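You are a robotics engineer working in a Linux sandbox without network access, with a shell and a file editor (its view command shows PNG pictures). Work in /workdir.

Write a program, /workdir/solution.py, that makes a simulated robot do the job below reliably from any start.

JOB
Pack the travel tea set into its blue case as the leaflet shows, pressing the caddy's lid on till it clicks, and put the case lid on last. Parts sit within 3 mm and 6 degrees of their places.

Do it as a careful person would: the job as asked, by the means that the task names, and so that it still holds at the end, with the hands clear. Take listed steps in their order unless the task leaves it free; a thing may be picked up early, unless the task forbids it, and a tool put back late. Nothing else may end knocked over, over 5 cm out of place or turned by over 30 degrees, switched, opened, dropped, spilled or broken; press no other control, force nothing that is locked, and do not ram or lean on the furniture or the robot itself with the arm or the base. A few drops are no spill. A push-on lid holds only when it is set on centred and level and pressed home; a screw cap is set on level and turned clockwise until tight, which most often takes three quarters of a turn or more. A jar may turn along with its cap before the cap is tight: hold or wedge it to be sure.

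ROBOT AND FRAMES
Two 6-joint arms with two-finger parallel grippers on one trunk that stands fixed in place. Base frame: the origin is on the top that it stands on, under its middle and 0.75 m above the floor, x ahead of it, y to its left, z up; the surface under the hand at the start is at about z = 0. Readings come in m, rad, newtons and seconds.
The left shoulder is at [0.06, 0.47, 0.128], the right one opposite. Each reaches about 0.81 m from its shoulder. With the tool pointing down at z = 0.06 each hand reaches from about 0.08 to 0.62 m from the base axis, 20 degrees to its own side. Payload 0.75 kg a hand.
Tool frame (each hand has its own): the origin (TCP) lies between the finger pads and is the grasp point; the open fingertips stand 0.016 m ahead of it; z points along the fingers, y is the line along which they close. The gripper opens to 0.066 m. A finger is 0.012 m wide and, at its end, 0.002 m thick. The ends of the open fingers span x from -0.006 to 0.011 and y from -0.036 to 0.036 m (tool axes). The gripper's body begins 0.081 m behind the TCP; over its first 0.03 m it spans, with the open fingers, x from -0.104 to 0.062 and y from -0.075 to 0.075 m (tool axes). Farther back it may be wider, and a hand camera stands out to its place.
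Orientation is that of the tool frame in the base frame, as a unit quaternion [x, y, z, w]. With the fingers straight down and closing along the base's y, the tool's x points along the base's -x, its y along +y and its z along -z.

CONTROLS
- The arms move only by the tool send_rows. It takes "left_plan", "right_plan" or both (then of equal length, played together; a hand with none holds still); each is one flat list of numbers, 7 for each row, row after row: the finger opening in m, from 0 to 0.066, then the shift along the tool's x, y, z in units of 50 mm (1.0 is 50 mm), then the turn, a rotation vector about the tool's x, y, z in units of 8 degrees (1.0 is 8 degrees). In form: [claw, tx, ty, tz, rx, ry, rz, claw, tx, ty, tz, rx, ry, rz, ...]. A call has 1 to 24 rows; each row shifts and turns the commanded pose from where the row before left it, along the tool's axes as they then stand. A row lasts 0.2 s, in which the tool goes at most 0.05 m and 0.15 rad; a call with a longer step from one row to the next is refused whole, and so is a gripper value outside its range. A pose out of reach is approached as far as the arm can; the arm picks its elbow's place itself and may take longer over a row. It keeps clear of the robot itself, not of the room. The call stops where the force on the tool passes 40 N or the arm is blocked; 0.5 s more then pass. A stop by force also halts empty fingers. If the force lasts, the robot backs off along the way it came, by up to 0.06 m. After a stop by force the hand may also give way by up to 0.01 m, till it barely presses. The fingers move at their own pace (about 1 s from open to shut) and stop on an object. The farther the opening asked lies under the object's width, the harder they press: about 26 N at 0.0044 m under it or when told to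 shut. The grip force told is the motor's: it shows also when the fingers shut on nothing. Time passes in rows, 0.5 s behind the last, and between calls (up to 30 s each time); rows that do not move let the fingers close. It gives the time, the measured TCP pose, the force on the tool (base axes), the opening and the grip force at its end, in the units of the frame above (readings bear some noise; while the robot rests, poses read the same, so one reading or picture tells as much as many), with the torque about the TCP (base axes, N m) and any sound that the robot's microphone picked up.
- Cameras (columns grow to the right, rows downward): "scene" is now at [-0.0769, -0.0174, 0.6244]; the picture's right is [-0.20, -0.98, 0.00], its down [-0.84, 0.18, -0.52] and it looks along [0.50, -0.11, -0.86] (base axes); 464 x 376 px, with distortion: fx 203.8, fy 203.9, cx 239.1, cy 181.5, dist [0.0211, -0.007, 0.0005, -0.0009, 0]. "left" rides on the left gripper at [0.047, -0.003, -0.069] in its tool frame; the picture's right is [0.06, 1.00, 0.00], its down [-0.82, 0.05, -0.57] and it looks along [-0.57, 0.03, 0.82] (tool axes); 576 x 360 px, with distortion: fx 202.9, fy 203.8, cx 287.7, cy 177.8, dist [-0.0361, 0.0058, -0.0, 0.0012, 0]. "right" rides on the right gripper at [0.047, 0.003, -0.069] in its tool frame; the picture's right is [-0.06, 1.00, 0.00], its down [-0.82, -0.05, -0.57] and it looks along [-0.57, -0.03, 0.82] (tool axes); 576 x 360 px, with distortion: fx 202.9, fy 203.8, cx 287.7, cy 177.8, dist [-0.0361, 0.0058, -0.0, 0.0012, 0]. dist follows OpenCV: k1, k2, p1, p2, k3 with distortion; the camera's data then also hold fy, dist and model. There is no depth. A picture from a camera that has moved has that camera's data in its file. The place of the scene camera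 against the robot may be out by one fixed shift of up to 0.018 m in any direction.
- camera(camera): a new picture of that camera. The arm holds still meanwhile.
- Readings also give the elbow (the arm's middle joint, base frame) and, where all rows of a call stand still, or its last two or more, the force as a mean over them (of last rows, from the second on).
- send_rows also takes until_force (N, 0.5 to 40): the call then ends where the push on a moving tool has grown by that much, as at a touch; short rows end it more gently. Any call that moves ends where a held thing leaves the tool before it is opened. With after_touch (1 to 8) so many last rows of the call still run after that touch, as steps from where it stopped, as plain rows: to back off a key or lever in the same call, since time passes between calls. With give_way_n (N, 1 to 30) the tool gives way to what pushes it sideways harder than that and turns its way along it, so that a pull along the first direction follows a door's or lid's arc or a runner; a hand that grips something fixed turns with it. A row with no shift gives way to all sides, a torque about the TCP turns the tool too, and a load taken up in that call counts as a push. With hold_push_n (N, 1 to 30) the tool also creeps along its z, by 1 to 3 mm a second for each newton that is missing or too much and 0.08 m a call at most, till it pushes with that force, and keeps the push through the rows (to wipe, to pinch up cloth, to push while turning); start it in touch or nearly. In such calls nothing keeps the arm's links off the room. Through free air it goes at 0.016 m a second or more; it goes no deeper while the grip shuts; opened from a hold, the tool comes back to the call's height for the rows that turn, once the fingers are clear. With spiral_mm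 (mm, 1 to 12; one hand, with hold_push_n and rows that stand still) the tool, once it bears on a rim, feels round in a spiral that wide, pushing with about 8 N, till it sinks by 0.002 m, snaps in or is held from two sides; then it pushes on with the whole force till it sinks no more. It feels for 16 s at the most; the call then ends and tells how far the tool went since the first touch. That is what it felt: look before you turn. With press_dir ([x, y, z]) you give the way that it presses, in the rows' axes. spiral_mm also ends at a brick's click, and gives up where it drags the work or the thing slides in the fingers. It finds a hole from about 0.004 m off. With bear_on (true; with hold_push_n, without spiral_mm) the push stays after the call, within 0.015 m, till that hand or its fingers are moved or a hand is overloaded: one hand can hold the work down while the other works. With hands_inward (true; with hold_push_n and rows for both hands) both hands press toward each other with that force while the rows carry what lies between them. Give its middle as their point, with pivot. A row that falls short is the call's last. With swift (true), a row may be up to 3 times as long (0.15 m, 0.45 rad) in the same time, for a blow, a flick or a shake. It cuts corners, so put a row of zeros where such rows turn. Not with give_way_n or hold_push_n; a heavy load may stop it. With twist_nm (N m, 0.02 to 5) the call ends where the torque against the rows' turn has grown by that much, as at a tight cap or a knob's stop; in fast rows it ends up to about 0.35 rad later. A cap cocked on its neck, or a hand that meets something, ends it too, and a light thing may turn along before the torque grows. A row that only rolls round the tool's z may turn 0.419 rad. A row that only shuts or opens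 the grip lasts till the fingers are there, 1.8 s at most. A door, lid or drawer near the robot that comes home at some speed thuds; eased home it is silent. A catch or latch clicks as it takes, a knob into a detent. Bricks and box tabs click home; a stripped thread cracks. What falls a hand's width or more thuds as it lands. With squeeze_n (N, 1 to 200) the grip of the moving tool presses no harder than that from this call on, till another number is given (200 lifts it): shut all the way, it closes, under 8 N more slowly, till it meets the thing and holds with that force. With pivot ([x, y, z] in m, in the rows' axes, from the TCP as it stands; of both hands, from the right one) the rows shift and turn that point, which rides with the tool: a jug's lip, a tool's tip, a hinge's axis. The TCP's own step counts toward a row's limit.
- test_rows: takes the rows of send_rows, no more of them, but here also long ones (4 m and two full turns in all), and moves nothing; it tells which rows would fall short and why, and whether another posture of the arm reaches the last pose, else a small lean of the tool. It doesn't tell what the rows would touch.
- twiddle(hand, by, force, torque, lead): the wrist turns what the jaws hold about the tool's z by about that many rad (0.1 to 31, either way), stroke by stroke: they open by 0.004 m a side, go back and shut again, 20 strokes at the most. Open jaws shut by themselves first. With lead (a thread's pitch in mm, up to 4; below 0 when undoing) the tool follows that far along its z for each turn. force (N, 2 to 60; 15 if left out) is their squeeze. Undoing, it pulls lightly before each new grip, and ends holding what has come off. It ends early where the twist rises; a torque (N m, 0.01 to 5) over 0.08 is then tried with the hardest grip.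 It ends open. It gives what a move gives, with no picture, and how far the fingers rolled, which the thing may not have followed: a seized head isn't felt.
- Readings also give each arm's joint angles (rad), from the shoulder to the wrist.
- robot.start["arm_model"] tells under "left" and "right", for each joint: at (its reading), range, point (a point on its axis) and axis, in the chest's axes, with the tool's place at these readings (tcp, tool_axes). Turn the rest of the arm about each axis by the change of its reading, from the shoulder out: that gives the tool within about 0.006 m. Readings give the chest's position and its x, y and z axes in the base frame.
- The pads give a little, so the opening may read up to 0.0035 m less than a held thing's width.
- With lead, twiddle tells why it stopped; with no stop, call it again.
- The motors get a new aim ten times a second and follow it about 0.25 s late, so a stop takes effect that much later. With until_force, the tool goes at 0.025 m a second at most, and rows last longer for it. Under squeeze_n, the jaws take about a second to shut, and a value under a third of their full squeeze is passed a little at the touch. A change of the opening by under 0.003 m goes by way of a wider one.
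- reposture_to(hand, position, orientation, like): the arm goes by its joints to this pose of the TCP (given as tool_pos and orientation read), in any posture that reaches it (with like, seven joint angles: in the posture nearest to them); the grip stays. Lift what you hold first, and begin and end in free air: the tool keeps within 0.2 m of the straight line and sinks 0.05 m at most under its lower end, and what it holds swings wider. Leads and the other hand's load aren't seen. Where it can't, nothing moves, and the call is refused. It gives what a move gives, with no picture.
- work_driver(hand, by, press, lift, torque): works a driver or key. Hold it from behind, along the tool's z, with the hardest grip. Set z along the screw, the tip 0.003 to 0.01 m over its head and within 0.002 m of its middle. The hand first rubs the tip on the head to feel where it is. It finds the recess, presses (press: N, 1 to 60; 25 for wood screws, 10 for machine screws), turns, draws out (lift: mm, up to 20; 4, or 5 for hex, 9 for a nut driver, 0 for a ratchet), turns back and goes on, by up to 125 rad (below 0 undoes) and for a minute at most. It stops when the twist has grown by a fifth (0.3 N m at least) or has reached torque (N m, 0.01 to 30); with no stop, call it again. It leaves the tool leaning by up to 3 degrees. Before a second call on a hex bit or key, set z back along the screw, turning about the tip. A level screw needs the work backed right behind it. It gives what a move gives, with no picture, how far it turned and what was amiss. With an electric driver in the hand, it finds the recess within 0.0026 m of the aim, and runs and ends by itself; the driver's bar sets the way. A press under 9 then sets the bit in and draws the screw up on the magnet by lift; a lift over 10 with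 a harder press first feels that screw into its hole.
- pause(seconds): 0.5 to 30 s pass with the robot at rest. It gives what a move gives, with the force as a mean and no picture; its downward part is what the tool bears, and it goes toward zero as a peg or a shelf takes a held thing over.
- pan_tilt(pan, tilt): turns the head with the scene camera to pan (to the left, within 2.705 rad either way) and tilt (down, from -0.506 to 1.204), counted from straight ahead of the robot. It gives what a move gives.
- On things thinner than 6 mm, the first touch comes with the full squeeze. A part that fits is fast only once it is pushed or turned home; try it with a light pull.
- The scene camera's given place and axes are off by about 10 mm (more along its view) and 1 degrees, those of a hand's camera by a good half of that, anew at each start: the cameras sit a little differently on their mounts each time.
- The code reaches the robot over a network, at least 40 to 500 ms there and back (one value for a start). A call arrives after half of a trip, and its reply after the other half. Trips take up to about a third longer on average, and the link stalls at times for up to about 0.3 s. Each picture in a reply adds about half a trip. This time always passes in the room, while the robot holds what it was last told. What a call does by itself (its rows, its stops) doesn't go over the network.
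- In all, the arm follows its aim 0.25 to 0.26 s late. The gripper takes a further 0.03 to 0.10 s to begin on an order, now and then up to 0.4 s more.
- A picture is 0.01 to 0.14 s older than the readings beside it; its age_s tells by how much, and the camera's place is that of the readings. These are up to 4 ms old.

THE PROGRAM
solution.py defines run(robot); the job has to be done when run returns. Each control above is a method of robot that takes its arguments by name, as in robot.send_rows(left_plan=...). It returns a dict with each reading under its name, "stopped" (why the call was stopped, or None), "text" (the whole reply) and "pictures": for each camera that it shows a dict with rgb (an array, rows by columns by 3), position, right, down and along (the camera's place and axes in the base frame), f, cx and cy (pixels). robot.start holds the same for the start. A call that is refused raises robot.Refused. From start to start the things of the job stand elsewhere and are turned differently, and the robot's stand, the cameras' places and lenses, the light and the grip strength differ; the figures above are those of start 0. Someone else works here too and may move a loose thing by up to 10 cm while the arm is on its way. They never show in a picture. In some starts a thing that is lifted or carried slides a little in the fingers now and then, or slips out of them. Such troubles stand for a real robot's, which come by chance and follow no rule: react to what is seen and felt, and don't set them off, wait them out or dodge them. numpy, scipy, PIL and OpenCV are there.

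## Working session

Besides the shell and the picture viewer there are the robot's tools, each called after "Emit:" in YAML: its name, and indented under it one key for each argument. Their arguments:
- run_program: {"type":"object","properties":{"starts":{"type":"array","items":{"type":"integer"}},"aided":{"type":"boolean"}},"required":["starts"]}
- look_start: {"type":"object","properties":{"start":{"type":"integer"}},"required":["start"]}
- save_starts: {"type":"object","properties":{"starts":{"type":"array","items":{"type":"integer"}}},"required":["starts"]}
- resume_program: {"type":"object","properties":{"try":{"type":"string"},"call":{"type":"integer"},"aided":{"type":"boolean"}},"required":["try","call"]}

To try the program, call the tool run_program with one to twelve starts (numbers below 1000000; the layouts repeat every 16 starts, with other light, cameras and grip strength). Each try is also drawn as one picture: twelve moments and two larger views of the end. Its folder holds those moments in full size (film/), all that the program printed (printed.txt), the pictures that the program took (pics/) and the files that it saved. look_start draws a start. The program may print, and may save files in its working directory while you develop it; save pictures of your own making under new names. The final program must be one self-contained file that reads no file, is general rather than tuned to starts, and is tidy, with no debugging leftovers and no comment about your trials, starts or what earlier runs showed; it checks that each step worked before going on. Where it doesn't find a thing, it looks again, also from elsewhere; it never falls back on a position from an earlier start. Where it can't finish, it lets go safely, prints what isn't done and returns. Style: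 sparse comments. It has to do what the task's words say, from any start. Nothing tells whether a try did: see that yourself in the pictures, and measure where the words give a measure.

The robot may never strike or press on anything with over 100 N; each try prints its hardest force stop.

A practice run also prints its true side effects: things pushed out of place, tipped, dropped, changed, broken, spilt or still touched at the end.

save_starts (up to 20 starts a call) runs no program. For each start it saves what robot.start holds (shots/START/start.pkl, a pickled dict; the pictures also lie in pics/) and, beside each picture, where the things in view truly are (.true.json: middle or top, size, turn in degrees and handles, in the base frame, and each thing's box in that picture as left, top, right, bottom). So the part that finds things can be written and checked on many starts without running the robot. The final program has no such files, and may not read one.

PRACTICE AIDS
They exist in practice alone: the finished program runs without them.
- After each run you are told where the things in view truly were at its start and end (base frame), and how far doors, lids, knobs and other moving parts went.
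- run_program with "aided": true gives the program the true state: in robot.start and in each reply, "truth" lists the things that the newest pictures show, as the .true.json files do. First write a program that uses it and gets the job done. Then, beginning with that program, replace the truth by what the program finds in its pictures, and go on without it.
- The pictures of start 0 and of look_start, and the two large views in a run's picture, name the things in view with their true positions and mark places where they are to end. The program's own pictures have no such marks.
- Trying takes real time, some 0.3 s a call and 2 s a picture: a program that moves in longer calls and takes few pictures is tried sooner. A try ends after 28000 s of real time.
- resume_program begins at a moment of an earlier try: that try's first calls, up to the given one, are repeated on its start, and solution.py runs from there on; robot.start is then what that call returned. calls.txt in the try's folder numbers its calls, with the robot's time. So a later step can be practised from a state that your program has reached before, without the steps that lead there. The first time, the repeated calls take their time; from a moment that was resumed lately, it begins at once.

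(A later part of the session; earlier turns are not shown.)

Emit:
run_program:
  starts: [0,1,3,4,5,6,7,8,9,10,11,12]
  aided: true

```text
start 0: the program ran to its end; ended at 533 s after 323 calls; force stops 0; side effects: none; picture: runs/015_start0/film.png
truly, at the start (base frame, m): green tea cup middle [0.225, 0.119, 0.029], turned -165.0 degrees; green tea cup middle [0.095, 0.165, 0.02], turned 20.0 degrees; green tea cup middle [0.162, 0.027, 0.029], turned 161.0 degrees; green tea cup middle [0.378, 0.29, 0.02], turned 39.0 degrees; green travel teapot middle [0.385, 0.198, 0.037], turned -90.0 degrees; steel tea strainer middle [0.385, 0.125, 0.033], turned -90.0 degrees; green teapot lid middle [0.3, 0.205, 0.023], turned -90.0 degrees; red tea caddy middle [0.413, -0.193, 0.04], turned 172.0 degrees; blue case lid middle [0.255, -0.351, 0.069], turned 149.0 degrees; gold caddy lid middle [0.212, -0.078, 0.017], turned -132.0 degrees; tea set case middle [0.35, -0.04, 0.023], turned -90.0 degrees; tea set work board middle [0.3, -0.07, 0.005], turned -90.0 degrees; wooden bead middle [0.243, 0.28, 0.021], turned 10.0 degrees; wooden bead middle [0.251, 0.293, 0.021], turned 135.0 degrees; wooden bead middle [0.229, 0.287, 0.021], turned -14.0 degrees; tea set leaflet middle [0.552, -0.06, 0.133], turned -90.0 degrees
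truly, at the end (base frame, m): green tea cup middle [0.318, -0.102, 0.037], turned -165.0 degrees; green tea cup middle [0.32, 0.034, 0.037], turned 19.0 degrees; green tea cup middle [0.392, -0.038, 0.037], turned 161.0 degrees; green tea cup middle [0.319, -0.036, 0.037], turned 42.0 degrees; green travel teapot middle [0.387, 0.029, 0.045], turned -89.0 degrees; steel tea strainer middle [0.386, 0.036, 0.061], turned -179.0 degrees; green teapot lid middle [0.386, 0.037, 0.091], turned -164.0 degrees; red tea caddy middle [0.391, -0.101, 0.048], turned -90.0 degrees; blue case lid middle [0.255, -0.351, 0.069], turned 149.0 degrees; gold caddy lid middle [0.212, -0.078, 0.017], turned -132.0 degrees; case lid middle [0.234, 0.331, 0.029], turned to -0.0 degrees (shut 0.0, open 170.0); bead case middle [0.234, 0.331, 0.021], turned -117.0 degrees; upper notebook cover middle [0.287, 0.364, 0.014], turned to -0.0 degrees (shut 0.0, open 178.0); wooden bead middle [0.2, 0.301, 0.021], turned -65.0 degrees; notebook middle [0.287, 0.364, 0.01], turned -72.0 degrees; lower notebook cover middle [0.285, 0.362, 0.007], turned to -0.0 degrees (shut 0.0, open 178.0)
truly, parts that move: case lid turns from 0 (shut) to 170 (open) degrees: -0 at the start, -0 to -0 on the way, -0 at the end; upper notebook cover turns from 0 (shut) to 178 (open) degrees: -0 at the start, -0 to -0 on the way, -0 at the end; lower notebook cover turns from 0 (shut) to 178 (open) degrees: -0 at the start, -0 to -0 on the way, -0 at the end; binder clip lever turns from 0 (shut) to 38 (open) degrees: -0 at the start, -0 to -0 on the way, -0 at the end
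neither hand can get the caddy lid to its place
neither hand can get the caddy lid to its place
neither hand can get the caddy lid to its place
neither hand can get the caddy lid to its place
neither hand can get the caddy lid to its place
neither hand can get the caddy lid to its place
neither hand can get the caddy lid to its place
neither hand can get the caddy lid to its place
neither hand can get the caddy lid to its place
neither hand can get the caddy lid to its place
Not packed: caddy lid, case lid
real 1316 s, cpu 96 s, 76 pictures, 247 calls, t=533

start 1: the program ran to its end; ended at 807 s after 458 calls; force stops 0; side effects: none; picture: runs/015_start1/film.png
truly, at the start (base frame, m): green tea cup middle [0.189, 0.195, 0.029], turned 176.0 degrees; green tea cup middle [0.374, 0.282, 0.02], turned -14.0 degrees; green tea cup middle [0.139, 0.119, 0.025], turned -170.0 degrees; green tea cup middle [0.166, 0.028, 0.029], turned -165.0 degrees; green travel teapot middle [0.385, 0.198, 0.037], turned -90.0 degrees; steel tea strainer middle [0.385, 0.125, 0.033], turned -90.0 degrees; green teapot lid middle [0.306, 0.119, 0.023], turned 10.0 degrees; red tea caddy middle [0.224, -0.143, 0.04], turned 120.0 degrees; blue case lid middle [0.285, -0.322, 0.069], turned 67.0 degrees; gold caddy lid middle [0.129, -0.105, 0.008], turned -40.0 degrees; tea set case middle [0.35, -0.04, 0.023], turned -90.0 degrees; tea set work board middle [0.3, -0.07, 0.005], turned -90.0 degrees; wooden bead middle [0.243, 0.28, 0.021], turned 10.0 degrees; wooden bead middle [0.251, 0.293, 0.021], turned 135.0 degrees; wooden bead middle [0.229, 0.287, 0.021], turned -14.0 degrees; tea set leaflet middle [0.552, -0.06, 0.133], turned -90.0 degrees
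truly, at the end (base frame, m): blue case lid middle [0.351, -0.041, 0.087], turned 90.0 degrees; case lid middle [0.234, 0.331, 0.029], turned to -0.0 degrees (shut 0.0, open 170.0); bead case middle [0.234, 0.331, 0.021], turned -117.0 degrees; upper notebook cover middle [0.287, 0.363, 0.014], turned to -0.0 degrees (shut 0.0, open 178.0); notebook middle [0.287, 0.363, 0.01], turned -72.0 degrees; lower notebook cover middle [0.286, 0.361, 0.007], turned to -0.0 degrees (shut 0.0, open 178.0); notebook middle [0.286, 0.361, 0.003], turned -73.0 degrees; scribble pad middle [0.245, -0.5, 0.004], turned -98.0 degrees; tissue roll middle [0.409, 0.482, 0.05], turned -82.0 degrees; marker cap middle [0.484, 0.414, 0.06], turned -168.0 degrees; blue jumbo whiteboard marker middle [0.489, 0.366, 0.043], turned -168.0 degrees; plastic spatula middle [0.479, 0.357, 0.033], turned -149.0 degrees; marker cap middle [0.479, 0.351, 0.017], turned -87.0 degrees; blue pocket whiteboard marker middle [0.505, 0.378, 0.039], turned -160.0 degrees; black pocket whiteboard marker middle [0.511, 0.39, 0.016], turned -89.0 degrees; plastic bowl middle [0.517, 0.375, 0.035], turned -90.0 degrees
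truly, parts that move: case lid turns from 0 (shut) to 170 (open) degrees: -0 at the start, -0 to -0 on the way, -0 at the end; upper notebook cover turns from 0 (shut) to 178 (open) degrees: -0 at the start, -0 to -0 on the way, -0 at the end; lower notebook cover turns from 0 (shut) to 178 (open) degrees: -0 at the start, -0 to -0 on the way, -0 at the end
the fingers met something on the way to the cup
the caddy does not sit right
the caddy does not sit right
The tea set is packed.
real 1634 s, cpu 89 s, 106 pictures, 352 calls, t=807

start 3: the program ran to its end; ended at 789 s after 435 calls; force stops 0; side effects: none; picture: runs/015_start3/film.png
truly, at the start (base frame, m): green tea cup middle [0.259, 0.193, 0.029], turned 104.0 degrees; green tea cup middle [0.204, 0.101, 0.029], turned -104.0 degrees; green tea cup middle [0.14, -0.031, 0.025], turned -14.0 degrees; green tea cup middle [0.345, 0.335, 0.02], turned -63.0 degrees; green travel teapot middle [0.422, 0.208, 0.037], turned -14.0 degrees; steel tea strainer middle [0.385, 0.125, 0.033], turned -90.0 degrees; green teapot lid middle [0.137, 0.213, 0.018], turned -52.0 degrees; red tea caddy middle [0.312, 0.125, 0.04], turned -2.0 degrees; blue case lid middle [0.212, -0.301, 0.069], turned -16.0 degrees; gold caddy lid middle [0.22, 0.031, 0.017], turned -70.0 degrees; tea set case middle [0.35, -0.04, 0.023], turned -90.0 degrees; tea set work board middle [0.3, -0.07, 0.005], turned -90.0 degrees; tea set leaflet middle [0.552, -0.06, 0.133], turned -90.0 degrees; wooden bead middle [0.238, 0.324, 0.021], turned 16.0 degrees; wooden bead middle [0.245, 0.338, 0.021], turned 141.0 degrees; wooden bead middle [0.223, 0.33, 0.021], turned -7.0 degrees
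truly, at the end (base frame, m): blue case lid middle [0.353, -0.037, 0.087], turned -89.0 degrees; case lid middle [0.224, 0.374, 0.029], turned to -0.0 degrees (shut 0.0, open 170.0); bead case middle [0.224, 0.374, 0.021], turned -111.0 degrees; upper notebook cover middle [0.273, 0.412, 0.014], turned to -0.0 degrees (shut 0.0, open 178.0); notebook middle [0.273, 0.412, 0.01], turned -66.0 degrees; lower notebook cover middle [0.271, 0.41, 0.007], turned to -0.0 degrees (shut 0.0, open 178.0); notebook middle [0.271, 0.41, 0.003], turned -67.0 degrees; scribble pad middle [0.245, -0.5, 0.004], turned -98.0 degrees; tissue roll middle [0.409, 0.482, 0.05], turned -82.0 degrees; marker cap middle [0.484, 0.414, 0.06], turned -168.0 degrees; blue jumbo whiteboard marker middle [0.489, 0.366, 0.043], turned -168.0 degrees; plastic spatula middle [0.479, 0.357, 0.033], turned -149.0 degrees; marker cap middle [0.479, 0.351, 0.017], turned -87.0 degrees; marker cap middle [0.481, 0.37, 0.013], turned -89.0 degrees; blue pocket whiteboard marker middle [0.505, 0.378, 0.039], turned -160.0 degrees; black pocket whiteboard marker middle [0.511, 0.39, 0.016], turned -89.0 degrees
truly, parts that move: case lid turns from 0 (shut) to 170 (open) degrees: -0 at the start, -0 to -0 on the way, -0 at the end; upper notebook cover turns from 0 (shut) to 178 (open) degrees: -0 at the start, -0 to -0 on the way, -0 at the end; lower notebook cover turns from 0 (shut) to 178 (open) degrees: -0 at the start, -0 to -0 on the way, -0 at the end
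the cup is not where it was
the fingers met something on the way to the caddy
The tea set is packed.
real 1647 s, cpu 85 s, 101 pictures, 334 calls, t=789

start 4: the program ran to its end; ended at 1069 s after 495 calls; force stops 0; side effects: none; picture: runs/015_start4/film.png
truly, at the start (base frame, m): green tea cup middle [0.315, 0.119, 0.029], turned 88.0 degrees; green tea cup middle [0.215, 0.125, 0.029], turned -90.0 degrees; green tea cup middle [0.223, 0.024, 0.029], turned 83.0 degrees; green tea cup middle [0.278, 0.182, 0.029], turned -16.0 degrees; green travel teapot middle [0.398, 0.239, 0.037], turned 2.0 degrees; steel tea strainer middle [0.378, 0.157, 0.033], turned 176.0 degrees; green teapot lid middle [0.138, 0.155, 0.018], turned -72.0 degrees; red tea caddy middle [0.202, -0.108, 0.04], turned -74.0 degrees; blue case lid middle [0.256, -0.358, 0.069], turned 121.0 degrees; gold caddy lid middle [0.083, -0.092, 0.008], turned -88.0 degrees; tea set case middle [0.35, -0.04, 0.023], turned -90.0 degrees; tea set work board middle [0.3, -0.07, 0.005], turned -90.0 degrees; tea set leaflet middle [0.552, -0.06, 0.133], turned -90.0 degrees; wooden bead middle [0.243, 0.28, 0.021], turned 10.0 degrees; wooden bead middle [0.251, 0.293, 0.021], turned 135.0 degrees; wooden bead middle [0.229, 0.287, 0.021], turned -14.0 degrees
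truly, at the end (base frame, m): green tea cup middle [0.35, 0.048, 0.037], turned 87.0 degrees; green tea cup middle [0.195, -0.013, 0.029], turned -98.0 degrees; green tea cup middle [0.422, -0.022, 0.037], turned 77.0 degrees; green tea cup middle [0.348, -0.021, 0.037], turned -180.0 degrees; green travel teapot middle [0.417, 0.041, 0.045], turned -91.0 degrees; steel tea strainer middle [0.417, 0.047, 0.061], turned 82.0 degrees; green teapot lid middle [0.417, 0.046, 0.091], turned 31.0 degrees; red tea caddy middle [0.202, -0.108, 0.04], turned -74.0 degrees; blue case lid middle [0.256, -0.358, 0.069], turned 121.0 degrees; gold caddy lid middle [0.083, -0.092, 0.008], turned -88.0 degrees; case lid middle [0.234, 0.331, 0.029], turned to -0.0 degrees (shut 0.0, open 170.0); wooden bead middle [0.2, 0.335, 0.021], turned 160.0 degrees; bead case middle [0.234, 0.331, 0.021], turned -117.0 degrees; wooden bead middle [0.209, 0.314, 0.021], turned 60.0 degrees; wooden bead middle [0.186, 0.308, 0.021], turned -90.0 degrees; upper notebook cover middle [0.287, 0.363, 0.014], turned to -0.0 degrees (shut 0.0, open 178.0)
truly, parts that move: case lid turns from 0 (shut) to 170 (open) degrees: -0 at the start, -0 to -0 on the way, -0 at the end; upper notebook cover turns from 0 (shut) to 178 (open) degrees: -0 at the start, -0 to -0 on the way, -0 at the end; lower notebook cover turns from 0 (shut) to 178 (open) degrees: -0 at the start, -0 to -0 on the way, -0 at the end
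the cup does not sit right
the cup is not where it was
the cup is not where it was
the case is not where it was
the cup is not where it was
the cup is not where it was
the cup is not where it was
the cup is not where it was
the cup is not where it was
the cup is not where it was
the cup is not where it was
the cup is not where it was
the cup is not where it was
the cup is not where it was
Not packed: cup, caddy, caddy lid, case lid
real 1979 s, cpu 148 s, 130 pictures, 365 calls, t=1069

start 5: the program ran to its end; ended at 426 s after 277 calls; force stops 0; side effects: none; picture: runs/015_start5/film.png
truly, at the start (base frame, m): green tea cup middle [0.269, 0.261, 0.029], turned -95.0 degrees; green tea cup middle [0.268, 0.188, 0.029], turned 159.0 degrees; green tea cup middle [0.166, 0.119, 0.029], turned -135.0 degrees; green tea cup middle [0.136, 0.255, 0.024], turned 44.0 degrees; green travel teapot middle [0.385, 0.248, 0.037], turned -90.0 degrees; steel tea strainer middle [0.385, 0.175, 0.033], turned -90.0 degrees; green teapot lid middle [0.141, 0.035, 0.019], turned -123.0 degrees; red tea caddy middle [0.407, -0.191, 0.04], turned -128.0 degrees; blue case lid middle [0.214, -0.191, 0.069], turned 0.0 degrees; gold caddy lid middle [0.125, -0.06, 0.008], turned -166.0 degrees; tea set case middle [0.35, 0.01, 0.023], turned -90.0 degrees; tea set work board middle [0.3, -0.02, 0.005], turned -90.0 degrees; tea set leaflet middle [0.552, -0.01, 0.133], turned -90.0 degrees; wooden bead middle [0.257, 0.357, 0.021], turned -100.0 degrees; wooden bead middle [0.251, 0.343, 0.021], turned 135.0 degrees; case lid middle [0.234, 0.381, 0.029], turned to -0.0 degrees (shut 0.0, open 170.0)
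truly, at the end (base frame, m): green tea cup middle [0.313, -0.061, 0.037], turned -95.0 degrees; green tea cup middle [0.313, 0.076, 0.037], turned 160.0 degrees; green tea cup middle [0.314, 0.006, 0.037], turned -135.0 degrees; green tea cup middle [0.387, 0.004, 0.037], turned 165.0 degrees; green travel teapot middle [0.381, 0.07, 0.045], turned -89.0 degrees; steel tea strainer middle [0.381, 0.075, 0.061], turned -179.0 degrees; green teapot lid middle [0.381, 0.075, 0.091], turned 146.0 degrees; red tea caddy middle [0.384, -0.228, 0.032], turned 33.0 degrees; blue case lid middle [0.214, -0.191, 0.069], turned 0.0 degrees; gold caddy lid middle [0.125, -0.06, 0.008], turned -166.0 degrees; case lid middle [0.234, 0.381, 0.029], turned to -0.0 degrees (shut 0.0, open 170.0); bead case middle [0.234, 0.381, 0.021], turned -117.0 degrees; wooden bead middle [0.229, 0.337, 0.021], turned -14.0 degrees; upper notebook cover middle [0.287, 0.413, 0.014], turned to -0.0 degrees (shut 0.0, open 178.0); notebook middle [0.287, 0.413, 0.01], turned -72.0 degrees; scribble pad middle [0.245, -0.45, 0.004], turned -98.0 degrees
truly, parts that move: case lid turns from 0 (shut) to 170 (open) degrees: -0 at the start, -0 to -0 on the way, -0 at the end; upper notebook cover turns from 0 (shut) to 178 (open) degrees: -0 at the start, -0 to -0 on the way, -0 at the end; lower notebook cover turns from 0 (shut) to 178 (open) degrees: -0 at the start, -0 to -0 on the way, -0 at the end; binder clip lever turns from 0 (shut) to 38 (open) degrees: -0 at the start, -0 to -0 on the way, -0 at the end
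the caddy slipped out of the fingers
the caddy is not where it was
neither hand can get the caddy to its place
neither hand can get the caddy to its place
neither hand can get the caddy to its place
neither hand can get the caddy to its place
neither hand can get the caddy to its place
neither hand can get the caddy to its place
neither hand can get the caddy to its place
neither hand can get the caddy to its place
Not packed: caddy, caddy lid, case lid
real 1060 s, cpu 97 s, 65 pictures, 212 calls, t=426

start 6: the program ran to its end; ended at 463 s after 273 calls; force stops 0; side effects: none; picture: runs/015_start6/film.png
truly, at the start (base frame, m): green tea cup middle [0.223, -0.003, 0.029], turned 151.0 degrees; green tea cup middle [0.17, 0.075, 0.029], turned 130.0 degrees; green tea cup middle [0.065, -0.079, 0.02], turned 175.0 degrees; green tea cup middle [0.267, 0.076, 0.029], turned -20.0 degrees; green travel teapot middle [0.385, 0.148, 0.037], turned -90.0 degrees; steel tea strainer middle [0.307, 0.163, 0.033], turned -142.0 degrees; green teapot lid middle [0.056, 0.146, 0.014], turned 70.0 degrees; red tea caddy middle [0.132, -0.053, 0.035], turned -159.0 degrees; blue case lid middle [0.314, -0.414, 0.069], turned 60.0 degrees; gold caddy lid middle [0.235, -0.186, 0.017], turned 2.0 degrees; tea set case middle [0.35, -0.09, 0.023], turned -90.0 degrees; tea set work board middle [0.3, -0.12, 0.005], turned -90.0 degrees; wooden bead middle [0.243, 0.23, 0.021], turned 10.0 degrees; wooden bead middle [0.251, 0.243, 0.021], turned 135.0 degrees; wooden bead middle [0.229, 0.237, 0.021], turned -14.0 degrees; wooden bead middle [0.257, 0.257, 0.021], turned -100.0 degrees
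truly, at the end (base frame, m): green tea cup middle [0.385, -0.094, 0.037], turned 151.0 degrees; green tea cup middle [0.312, -0.161, 0.037], turned -139.0 degrees; green tea cup middle [0.313, -0.092, 0.037], turned -140.0 degrees; green tea cup middle [0.312, -0.024, 0.037], turned -19.0 degrees; green travel teapot middle [0.381, -0.031, 0.045], turned -91.0 degrees; steel tea strainer middle [0.382, -0.024, 0.061], turned 127.0 degrees; green teapot lid middle [0.383, -0.025, 0.091], turned -8.0 degrees; red tea caddy middle [0.385, -0.159, 0.048], turned -91.0 degrees; blue case lid middle [0.314, -0.414, 0.069], turned 60.0 degrees; gold caddy lid middle [0.235, -0.186, 0.017], turned 2.0 degrees; case lid middle [0.234, 0.281, 0.029], turned to -0.0 degrees (shut 0.0, open 170.0); wooden bead middle [0.2, 0.285, 0.021], turned 160.0 degrees; wooden bead middle [0.214, 0.278, 0.021], turned -175.0 degrees; upper notebook cover middle [0.287, 0.313, 0.014], turned to -0.0 degrees (shut 0.0, open 178.0); bead case middle [0.234, 0.281, 0.021], turned -117.0 degrees; wooden bead middle [0.228, 0.271, 0.021], turned -150.0 degrees
truly, parts that move: case lid turns from 0 (shut) to 170 (open) degrees: -0 at the start, -0 to -0 on the way, -0 at the end; upper notebook cover turns from 0 (shut) to 178 (open) degrees: -0 at the start, -0 to -0 on the way, -0 at the end; lower notebook cover turns from 0 (shut) to 178 (open) degrees: -0 at the start, -0 to -0 on the way, -0 at the end
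neither hand can get the caddy lid to its place
neither hand can get the caddy lid to its place
neither hand can get the caddy lid to its place
neither hand can get the caddy lid to its place
neither hand can get the caddy lid to its place
neither hand can get the caddy lid to its place
neither hand can get the caddy lid to its place
neither hand can get the caddy lid to its place
neither hand can get the caddy lid to its place
neither hand can get the caddy lid to its place
Not packed: caddy lid, case lid
real 1169 s, cpu 93 s, 64 pictures, 209 calls, t=463

start 7: the program ran to its end; ended at 341 s after 216 calls; force stops 2, the hardest at 40 N; side effects: tea cup is still touched; tea pot lid is still touched; picture: runs/015_start7/film.png
truly, at the start (base frame, m): green tea cup middle [0.284, 0.2, 0.029], turned -142.0 degrees; green tea cup middle [0.134, -0.175, 0.024], turned 118.0 degrees; green tea cup middle [0.214, 0.101, 0.029], turned 13.0 degrees; green tea cup middle [0.11, 0.225, 0.02], turned 144.0 degrees; green travel teapot middle [0.4, 0.211, 0.037], turned 57.0 degrees; steel tea strainer middle [0.375, 0.114, 0.033], turned -99.0 degrees; green teapot lid middle [0.142, -0.003, 0.019], turned -160.0 degrees; red tea caddy middle [0.233, -0.091, 0.04], turned -61.0 degrees; blue case lid middle [0.312, -0.311, 0.069], turned -36.0 degrees; gold caddy lid middle [0.132, 0.142, 0.008], turned 91.0 degrees; tea set case middle [0.35, -0.04, 0.023], turned -90.0 degrees; tea set work board middle [0.3, -0.07, 0.005], turned -90.0 degrees; tea set leaflet middle [0.552, -0.06, 0.133], turned -90.0 degrees; wooden bead middle [0.243, 0.28, 0.021], turned 10.0 degrees; wooden bead middle [0.251, 0.293, 0.021], turned 135.0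 degrees; wooden bead middle [0.229, 0.287, 0.021], turned -14.0 degrees
truly, at the end (base frame, m): green tea cup middle [0.284, 0.201, 0.029], turned -142.0 degrees; green tea cup middle [0.393, -0.035, 0.067], turned 128.0 degrees; green tea cup middle [0.214, 0.102, 0.029], turned 13.0 degrees; green tea cup middle [0.11, 0.225, 0.02], turned 144.0 degrees; green travel teapot middle [0.385, 0.032, 0.045], turned -81.0 degrees; steel tea strainer middle [0.384, 0.04, 0.061], turned -177.0 degrees; green teapot lid middle [0.384, 0.041, 0.091], turned -73.0 degrees; red tea caddy middle [0.233, -0.09, 0.04], turned -61.0 degrees; blue case lid middle [0.312, -0.31, 0.069], turned -36.0 degrees; gold caddy lid middle [0.132, 0.142, 0.008], turned 91.0 degrees; tea set case middle [0.354, -0.029, 0.023], turned -89.0 degrees; tea set work board middle [0.3, -0.069, 0.005], turned -90.0 degrees; tea set leaflet middle [0.552, -0.06, 0.133], turned -90.0 degrees; case lid middle [0.234, 0.331, 0.029], turned to -0.0 degrees (shut 0.0, open 170.0); wooden bead middle [0.214, 0.328, 0.021], turned -175.0 degrees; bead case middle [0.234, 0.331, 0.021], turned -117.0 degrees
truly, parts that move: case lid turns from 0 (shut) to 170 (open) degrees: -0 at the start, -0 to -0 on the way, -0 at the end; upper notebook cover turns from 0 (shut) to 178 (open) degrees: -0 at the start, -0 to -0 on the way, -0 at the end
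the cup does not go in
the right arm finds no clear way
the right arm finds no clear way
the right arm finds no clear way
the right arm finds no clear way
the right arm finds no clear way
the right arm finds no clear way
the right arm finds no clear way
the right arm finds no clear way
the right arm finds no clear way
the right arm finds no clear way
the right arm finds no clear way
the right arm finds no clear way
Not packed: cup, cup, cup, cup, caddy, caddy lid, case lid
real 1072 s, cpu 78 s, 49 pictures, 167 calls, t=341

start 8: the program ran to its end; ended at 689 s after 458 calls; force stops 0; side effects: none; picture: runs/015_start8/film.png
truly, at the start (base frame, m): green tea cup middle [0.346, 0.329, 0.02], turned -34.0 degrees; green tea cup middle [0.144, 0.055, 0.026], turned -12.0 degrees; green tea cup middle [0.215, 0.095, 0.029], turned -90.0 degrees; green tea cup middle [0.14, -0.045, 0.025], turned -117.0 degrees; green travel teapot middle [0.385, 0.248, 0.037], turned -90.0 degrees; steel tea strainer middle [0.385, 0.175, 0.033], turned -90.0 degrees; green teapot lid middle [0.281, 0.184, 0.023], turned -154.0 degrees; red tea caddy middle [0.103, 0.197, 0.022], turned -98.0 degrees; blue case lid middle [0.298, -0.269, 0.069], turned 112.0 degrees; gold caddy lid middle [0.223, 0.013, 0.017], turned 115.0 degrees; tea set case middle [0.35, 0.01, 0.023], turned -90.0 degrees; tea set work board middle [0.3, -0.02, 0.005], turned -90.0 degrees; marker cap middle [0.484, 0.464, 0.06], turned -168.0 degrees; case lid middle [0.234, 0.381, 0.029], turned to -0.0 degrees (shut 0.0, open 170.0); upper notebook cover middle [0.287, 0.413, 0.014], turned to -0.0 degrees (shut 0.0, open 178.0); blue jumbo whiteboard marker middle [0.489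, 0.416, 0.043], turned -168.0 degrees
truly, at the end (base frame, m): green tea cup middle [0.325, -0.003, 0.037], turned -39.0 degrees; green tea cup middle [0.324, -0.07, 0.037], turned -153.0 degrees; green tea cup middle [0.327, 0.065, 0.037], turned -91.0 degrees; green tea cup middle [0.398, -0.007, 0.037], turned 165.0 degrees; green travel teapot middle [0.393, 0.058, 0.045], turned -90.0 degrees; steel tea strainer middle [0.393, 0.064, 0.061], turned 121.0 degrees; green teapot lid middle [0.392, 0.064, 0.091], turned 146.0 degrees; red tea caddy middle [0.396, -0.073, 0.048], turned -90.0 degrees; blue case lid middle [0.298, -0.269, 0.069], turned 112.0 degrees; gold caddy lid middle [0.223, 0.013, 0.017], turned 115.0 degrees; case lid middle [0.234, 0.381, 0.029], turned to -0.0 degrees (shut 0.0, open 170.0); bead case middle [0.234, 0.381, 0.021], turned -117.0 degrees; wooden bead middle [0.229, 0.337, 0.021], turned -14.0 degrees; wooden bead middle [0.243, 0.33, 0.021], turned 10.0 degrees; upper notebook cover middle [0.287, 0.413, 0.014], turned to -0.0 degrees (shut 0.0, open 178.0); scribble pad middle [0.245, -0.45, 0.004], turned -98.0 degrees
truly, parts that move: case lid turns from 0 (shut) to 170 (open) degrees: -0 at the start, -0 to -0 on the way, -0 at the end; upper notebook cover turns from 0 (shut) to 178 (open) degrees: -0 at the start, -0 to -0 on the way, -0 at the end; lower notebook cover turns from 0 (shut) to 178 (open) degrees: -0 at the start, -0 to -0 on the way, -0 at the end
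the strainer is not where it was
the cup does not go in
the cup is not where it was
the fingers met something on the way to the cup
the cup is turned otherwise than it seemed
the caddy is not where it was
the caddy is turned otherwise than it seemed
neither hand can get the caddy lid to its place
neither hand can get the caddy lid to its place
neither hand can get the caddy lid to its place
neither hand can get the caddy lid to its place
neither hand can get the caddy lid to its place
neither hand can get the caddy lid to its place
neither hand can get the caddy lid to its place
neither hand can get the caddy lid to its place
neither hand can get the caddy lid to its place
neither hand can get the caddy lid to its place
Not packed: caddy lid, case lid
real 1492 s, cpu 109 s, 100 pictures, 358 calls, t=689

start 9: the program ran to its end; ended at 492 s after 361 calls; force stops 0; side effects: none; picture: runs/015_start9/film.png
truly, at the start (base frame, m): green tea cup middle [0.143, 0.214, 0.026], turned -51.0 degrees; green tea cup middle [0.101, -0.113, 0.02], turned 9.0 degrees; green tea cup middle [0.217, -0.07, 0.029], turned -111.0 degrees; green tea cup middle [0.266, 0.128, 0.029], turned -98.0 degrees; green travel teapot middle [0.385, 0.198, 0.037], turned -90.0 degrees; steel tea strainer middle [0.385, 0.125, 0.033], turned -90.0 degrees; green teapot lid middle [0.3, 0.205, 0.023], turned -90.0 degrees; red tea caddy middle [0.128, 0.1, 0.031], turned -103.0 degrees; blue case lid middle [0.317, -0.302, 0.069], turned -79.0 degrees; gold caddy lid middle [0.141, -0.038, 0.013], turned 29.0 degrees; tea set case middle [0.35, -0.04, 0.023], turned -90.0 degrees; tea set work board middle [0.3, -0.07, 0.005], turned -90.0 degrees; wooden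 bead middle [0.243, 0.28, 0.021], turned 10.0 degrees; wooden bead middle [0.251, 0.293, 0.021], turned 135.0 degrees; wooden bead middle [0.229, 0.287, 0.021], turned -14.0 degrees; wooden bead middle [0.257, 0.307, 0.021], turned -100.0 degrees
truly, at the end (base frame, m): blue case lid middle [0.352, -0.042, 0.087], turned 90.0 degrees; case lid middle [0.234, 0.331, 0.029], turned to -0.0 degrees (shut 0.0, open 170.0); bead case middle [0.234, 0.331, 0.021], turned -117.0 degrees; wooden bead middle [0.195, 0.321, 0.021], turned 35.0 degrees; wooden bead middle [0.209, 0.314, 0.021], turned 60.0 degrees; upper notebook cover middle [0.287, 0.363, 0.014], turned to -0.0 degrees (shut 0.0, open 178.0); wooden bead middle [0.2, 0.301, 0.021], turned -65.0 degrees; wooden bead middle [0.238, 0.3, 0.021], turned 109.0 degrees; notebook middle [0.287, 0.363, 0.01], turned -72.0 degrees; wooden bead middle [0.229, 0.287, 0.021], turned -14.0 degrees; lower notebook cover middle [0.286, 0.361, 0.007], turned to -0.0 degrees (shut 0.0, open 178.0); wooden bead middle [0.243, 0.28, 0.021], turned 10.0 degrees; notebook middle [0.286, 0.361, 0.003], turned -73.0 degrees; scribble pad middle [0.245, -0.5, 0.004], turned -98.0 degrees; tissue roll middle [0.409, 0.482, 0.05], turned -82.0 degrees; marker cap middle [0.484, 0.414, 0.06], turned -168.0 degrees
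truly, parts that move: case lid turns from 0 (shut) to 170 (open) degrees: -0 at the start, -0 to -0 on the way, -0 at the end; upper notebook cover turns from 0 (shut) to 178 (open) degrees: -0 at the start, -0 to -0 on the way, -0 at the end; lower notebook cover turns from 0 (shut) to 178 (open) degrees: -0 at the start, -0 to -0 on the way, -0 at the end
the fingers met something on the way to the caddy
The tea set is packed.
real 1180 s, cpu 84 s, 86 pictures, 275 calls, t=492

start 10: the program did not end by itself; ended at 66 s after 32 calls; force stops 0; side effects: none; picture: runs/015_start10/film.png
truly, at the start (base frame, m): green tea cup middle [0.157, 0.164, 0.029], turned -66.0 degrees; green tea cup middle [0.201, 0.085, 0.029], turned -23.0 degrees; green tea cup middle [0.089, -0.131, 0.02], turned -22.0 degrees; green tea cup middle [0.29, 0.101, 0.029], turned 31.0 degrees; green travel teapot middle [0.377, 0.207, 0.036], turned -84.0 degrees; steel tea strainer middle [0.385, 0.075, 0.033], turned -90.0 degrees; green teapot lid middle [0.22, -0.01, 0.023], turned 134.0 degrees; red tea caddy middle [0.128, 0.079, 0.031], turned -71.0 degrees; blue case lid middle [0.291, -0.42, 0.069], turned -173.0 degrees; gold caddy lid middle [0.118, -0.031, 0.008], turned -143.0 degrees; tea set case middle [0.35, -0.09, 0.023], turned -90.0 degrees; tea set work board middle [0.3, -0.12, 0.005], turned -90.0 degrees; tea set leaflet middle [0.552, -0.11, 0.133], turned -90.0 degrees; wooden bead middle [0.243, 0.23, 0.021], turned 10.0 degrees; wooden bead middle [0.229, 0.237, 0.021], turned -14.0 degrees; wooden bead middle [0.251, 0.243, 0.021], turned 135.0 degrees
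truly, at the end (base frame, m): green tea cup middle [0.157, 0.164, 0.029], turned -66.0 degrees; green tea cup middle [0.201, 0.085, 0.029], turned -23.0 degrees; green tea cup middle [0.089, -0.131, 0.02], turned -22.0 degrees; green tea cup middle [0.29, 0.101, 0.029], turned 31.0 degrees; green travel teapot middle [0.377, 0.207, 0.036], turned -84.0 degrees; steel tea strainer middle [0.385, 0.075, 0.033], turned -90.0 degrees; green teapot lid middle [0.22, -0.01, 0.023], turned 134.0 degrees; red tea caddy middle [0.128, 0.079, 0.031], turned -71.0 degrees; blue case lid middle [0.291, -0.42, 0.069], turned -173.0 degrees; gold caddy lid middle [0.118, -0.031, 0.008], turned -143.0 degrees; tea set case middle [0.35, -0.09, 0.023], turned -90.0 degrees; tea set work board middle [0.3, -0.12, 0.005], turned -90.0 degrees; tea set leaflet middle [0.552, -0.11, 0.133], turned -90.0 degrees; scribble pad middle [0.245, -0.55, 0.004], turned -98.0 degrees; wooden bead middle [0.243, 0.23, 0.021], turned 10.0 degrees; wooden bead middle [0.229, 0.237, 0.021], turned -14.0 degrees
truly, parts that move: case lid turns from 0 (shut) to 170 (open) degrees: -0 at the start, -0 to -0 on the way, -0 at the end; upper notebook cover turns from 0 (shut) to 178 (open) degrees: -0 at the start, -0 to -0 on the way, -0 at the end

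start 11: the program ran to its end; ended at 669 s after 380 calls; force stops 0; side effects: none; picture: runs/015_start11/film.png
truly, at the start (base frame, m): green tea cup middle [0.125, -0.015, 0.02], turned 39.0 degrees; green tea cup middle [0.127, 0.239, 0.02], turned 108.0 degrees; green tea cup middle [0.2, -0.013, 0.029], turned -100.0 degrees; green tea cup middle [0.364, 0.334, 0.02], turned -45.0 degrees; green travel teapot middle [0.251, 0.223, 0.037], turned 159.0 degrees; steel tea strainer middle [0.401, 0.191, 0.033], turned -68.0 degrees; green teapot lid middle [0.141, 0.092, 0.019], turned 103.0 degrees; red tea caddy middle [0.346, -0.144, 0.04], turned 127.0 degrees; blue case lid middle [0.311, -0.312, 0.069], turned -30.0 degrees; gold caddy lid middle [0.142, -0.109, 0.013], turned 64.0 degrees; tea set case middle [0.35, 0.01, 0.023], turned -90.0 degrees; tea set work board middle [0.3, -0.02, 0.005], turned -90.0 degrees; tea set leaflet middle [0.552, -0.01, 0.133], turned -90.0 degrees; wooden bead middle [0.243, 0.33, 0.021], turned 10.0 degrees; wooden bead middle [0.251, 0.343, 0.021], turned 135.0 degrees; wooden bead middle [0.229, 0.337, 0.021], turned -14.0 degrees
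truly, at the end (base frame, m): blue case lid middle [0.351, 0.01, 0.087], turned -90.0 degrees; case lid middle [0.234, 0.381, 0.029], turned to -0.0 degrees (shut 0.0, open 170.0); bead case middle [0.234, 0.381, 0.021], turned -117.0 degrees; upper notebook cover middle [0.287, 0.413, 0.014], turned to -0.0 degrees (shut 0.0, open 178.0); notebook middle [0.287, 0.413, 0.01], turned -72.0 degrees; scribble pad middle [0.245, -0.45, 0.004], turned -98.0 degrees; lower notebook cover middle [0.286, 0.411, 0.007], turned to -0.0 degrees (shut 0.0, open 178.0); notebook middle [0.286, 0.411, 0.003], turned -73.0 degrees; tissue roll middle [0.409, 0.532, 0.05], turned -82.0 degrees; marker cap middle [0.484, 0.464, 0.06], turned -168.0 degrees; plastic spatula middle [0.479, 0.407, 0.033], turned -149.0 degrees; blue jumbo whiteboard marker middle [0.489, 0.416, 0.043], turned -168.0 degrees; marker cap middle [0.479, 0.401, 0.017], turned -87.0 degrees; marker cap middle [0.5, 0.47, 0.05], turned -160.0 degrees; marker cap middle [0.481, 0.42, 0.013], turned -89.0 degrees; blue pocket whiteboard marker middle [0.505, 0.428, 0.039], turned -160.0 degrees
truly, parts that move: case lid turns from 0 (shut) to 170 (open) degrees: -0 at the start, -0 to -0 on the way, -0 at the end; upper notebook cover turns from 0 (shut) to 178 (open) degrees: -0 at the start, -0 to -0 on the way, -0 at the end; lower notebook cover turns from 0 (shut) to 178 (open) degrees: -0 at the start, -0 to -0 on the way, -0 at the end
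The tea set is packed.
real 1391 s, cpu 83 s, 90 pictures, 290 calls, t=669

start 12: the program ran to its end; ended at 807 s after 448 calls; force stops 0; side effects: none; picture: runs/015_start12/film.png
truly, at the start (base frame, m): green tea cup middle [0.23, 0.195, 0.029], turned 35.0 degrees; green tea cup middle [0.141, 0.049, 0.025], turned -42.0 degrees; green tea cup middle [0.137, 0.133, 0.024], turned 58.0 degrees; green tea cup middle [0.359, 0.111, 0.029], turned 169.0 degrees; green travel teapot middle [0.456, 0.208, 0.035], turned 162.0 degrees; steel tea strainer middle [0.086, -0.095, 0.024], turned 9.0 degrees; green teapot lid middle [0.35, 0.258, 0.02], turned 168.0 degrees; red tea caddy middle [0.358, -0.205, 0.04], turned -13.0 degrees; blue case lid middle [0.316, -0.357, 0.069], turned 163.0 degrees; gold caddy lid middle [0.234, -0.103, 0.017], turned -2.0 degrees; tea set case middle [0.35, -0.04, 0.023], turned -90.0 degrees; tea set work board middle [0.3, -0.07, 0.005], turned -90.0 degrees; wooden bead middle [0.251, 0.293, 0.021], turned 135.0 degrees; tea set leaflet middle [0.552, -0.06, 0.133], turned -90.0 degrees; wooden bead middle [0.257, 0.307, 0.021], turned -100.0 degrees; case lid middle [0.234, 0.331, 0.029], turned to -0.0 degrees (shut 0.0, open 170.0)
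truly, at the end (base frame, m): green tea cup middle [0.321, 0.051, 0.037], turned 37.0 degrees; green tea cup middle [0.326, -0.085, 0.037], turned 142.0 degrees; green tea cup middle [0.323, -0.018, 0.037], turned 57.0 degrees; green tea cup middle [0.398, -0.019, 0.037], turned -159.0 degrees; green travel teapot middle [0.39, 0.046, 0.045], turned -89.0 degrees; steel tea strainer middle [0.39, 0.053, 0.061], turned 42.0 degrees; green teapot lid middle [0.389, 0.053, 0.091], turned 20.0 degrees; red tea caddy middle [0.398, -0.083, 0.048], turned -90.0 degrees; blue case lid middle [0.316, -0.357, 0.069], turned 163.0 degrees; gold caddy lid middle [0.234, -0.103, 0.017], turned -2.0 degrees; case lid middle [0.234, 0.331, 0.029], turned to -0.0 degrees (shut 0.0, open 170.0); bead case middle [0.234, 0.331, 0.021], turned -117.0 degrees; upper notebook cover middle [0.287, 0.363, 0.014], turned to -0.0 degrees (shut 0.0, open 178.0); notebook middle [0.287, 0.363, 0.01], turned -72.0 degrees; lower notebook cover middle [0.286, 0.361, 0.007], turned to -0.0 degrees (shut 0.0, open 178.0); notebook middle [0.286, 0.361, 0.003], turned -73.0 degrees
truly, parts that move: case lid turns from 0 (shut) to 170 (open) degrees: -0 at the start, -0 to -0 on the way, -0 at the end; upper notebook cover turns from 0 (shut) to 178 (open) degrees: -0 at the start, -0 to -0 on the way, -0 at the end; controller trigger turns from 0 (shut) to 16 (open) degrees: -0 at the start, -0 to -0 on the way, -0 at the end; lower notebook cover turns from 0 (shut) to 178 (open) degrees: -0 at the start, -0 to -0 on the way, -0 at the end
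the case is not where it was
the cup is not where it was
neither hand can get the caddy lid to its place
neither hand can get the caddy lid to its place
neither hand can get the caddy lid to its place
neither hand can get the caddy lid to its place
neither hand can get the caddy lid to its place
neither hand can get the caddy lid to its place
neither hand can get the caddy lid to its place
neither hand can get the caddy lid to its place
neither hand can get the caddy lid to its place
neither hand can get the caddy lid to its place
Not packed: caddy lid, case lid
real 1632 s, cpu 104 s, 94 pictures, 354 calls, t=807
```

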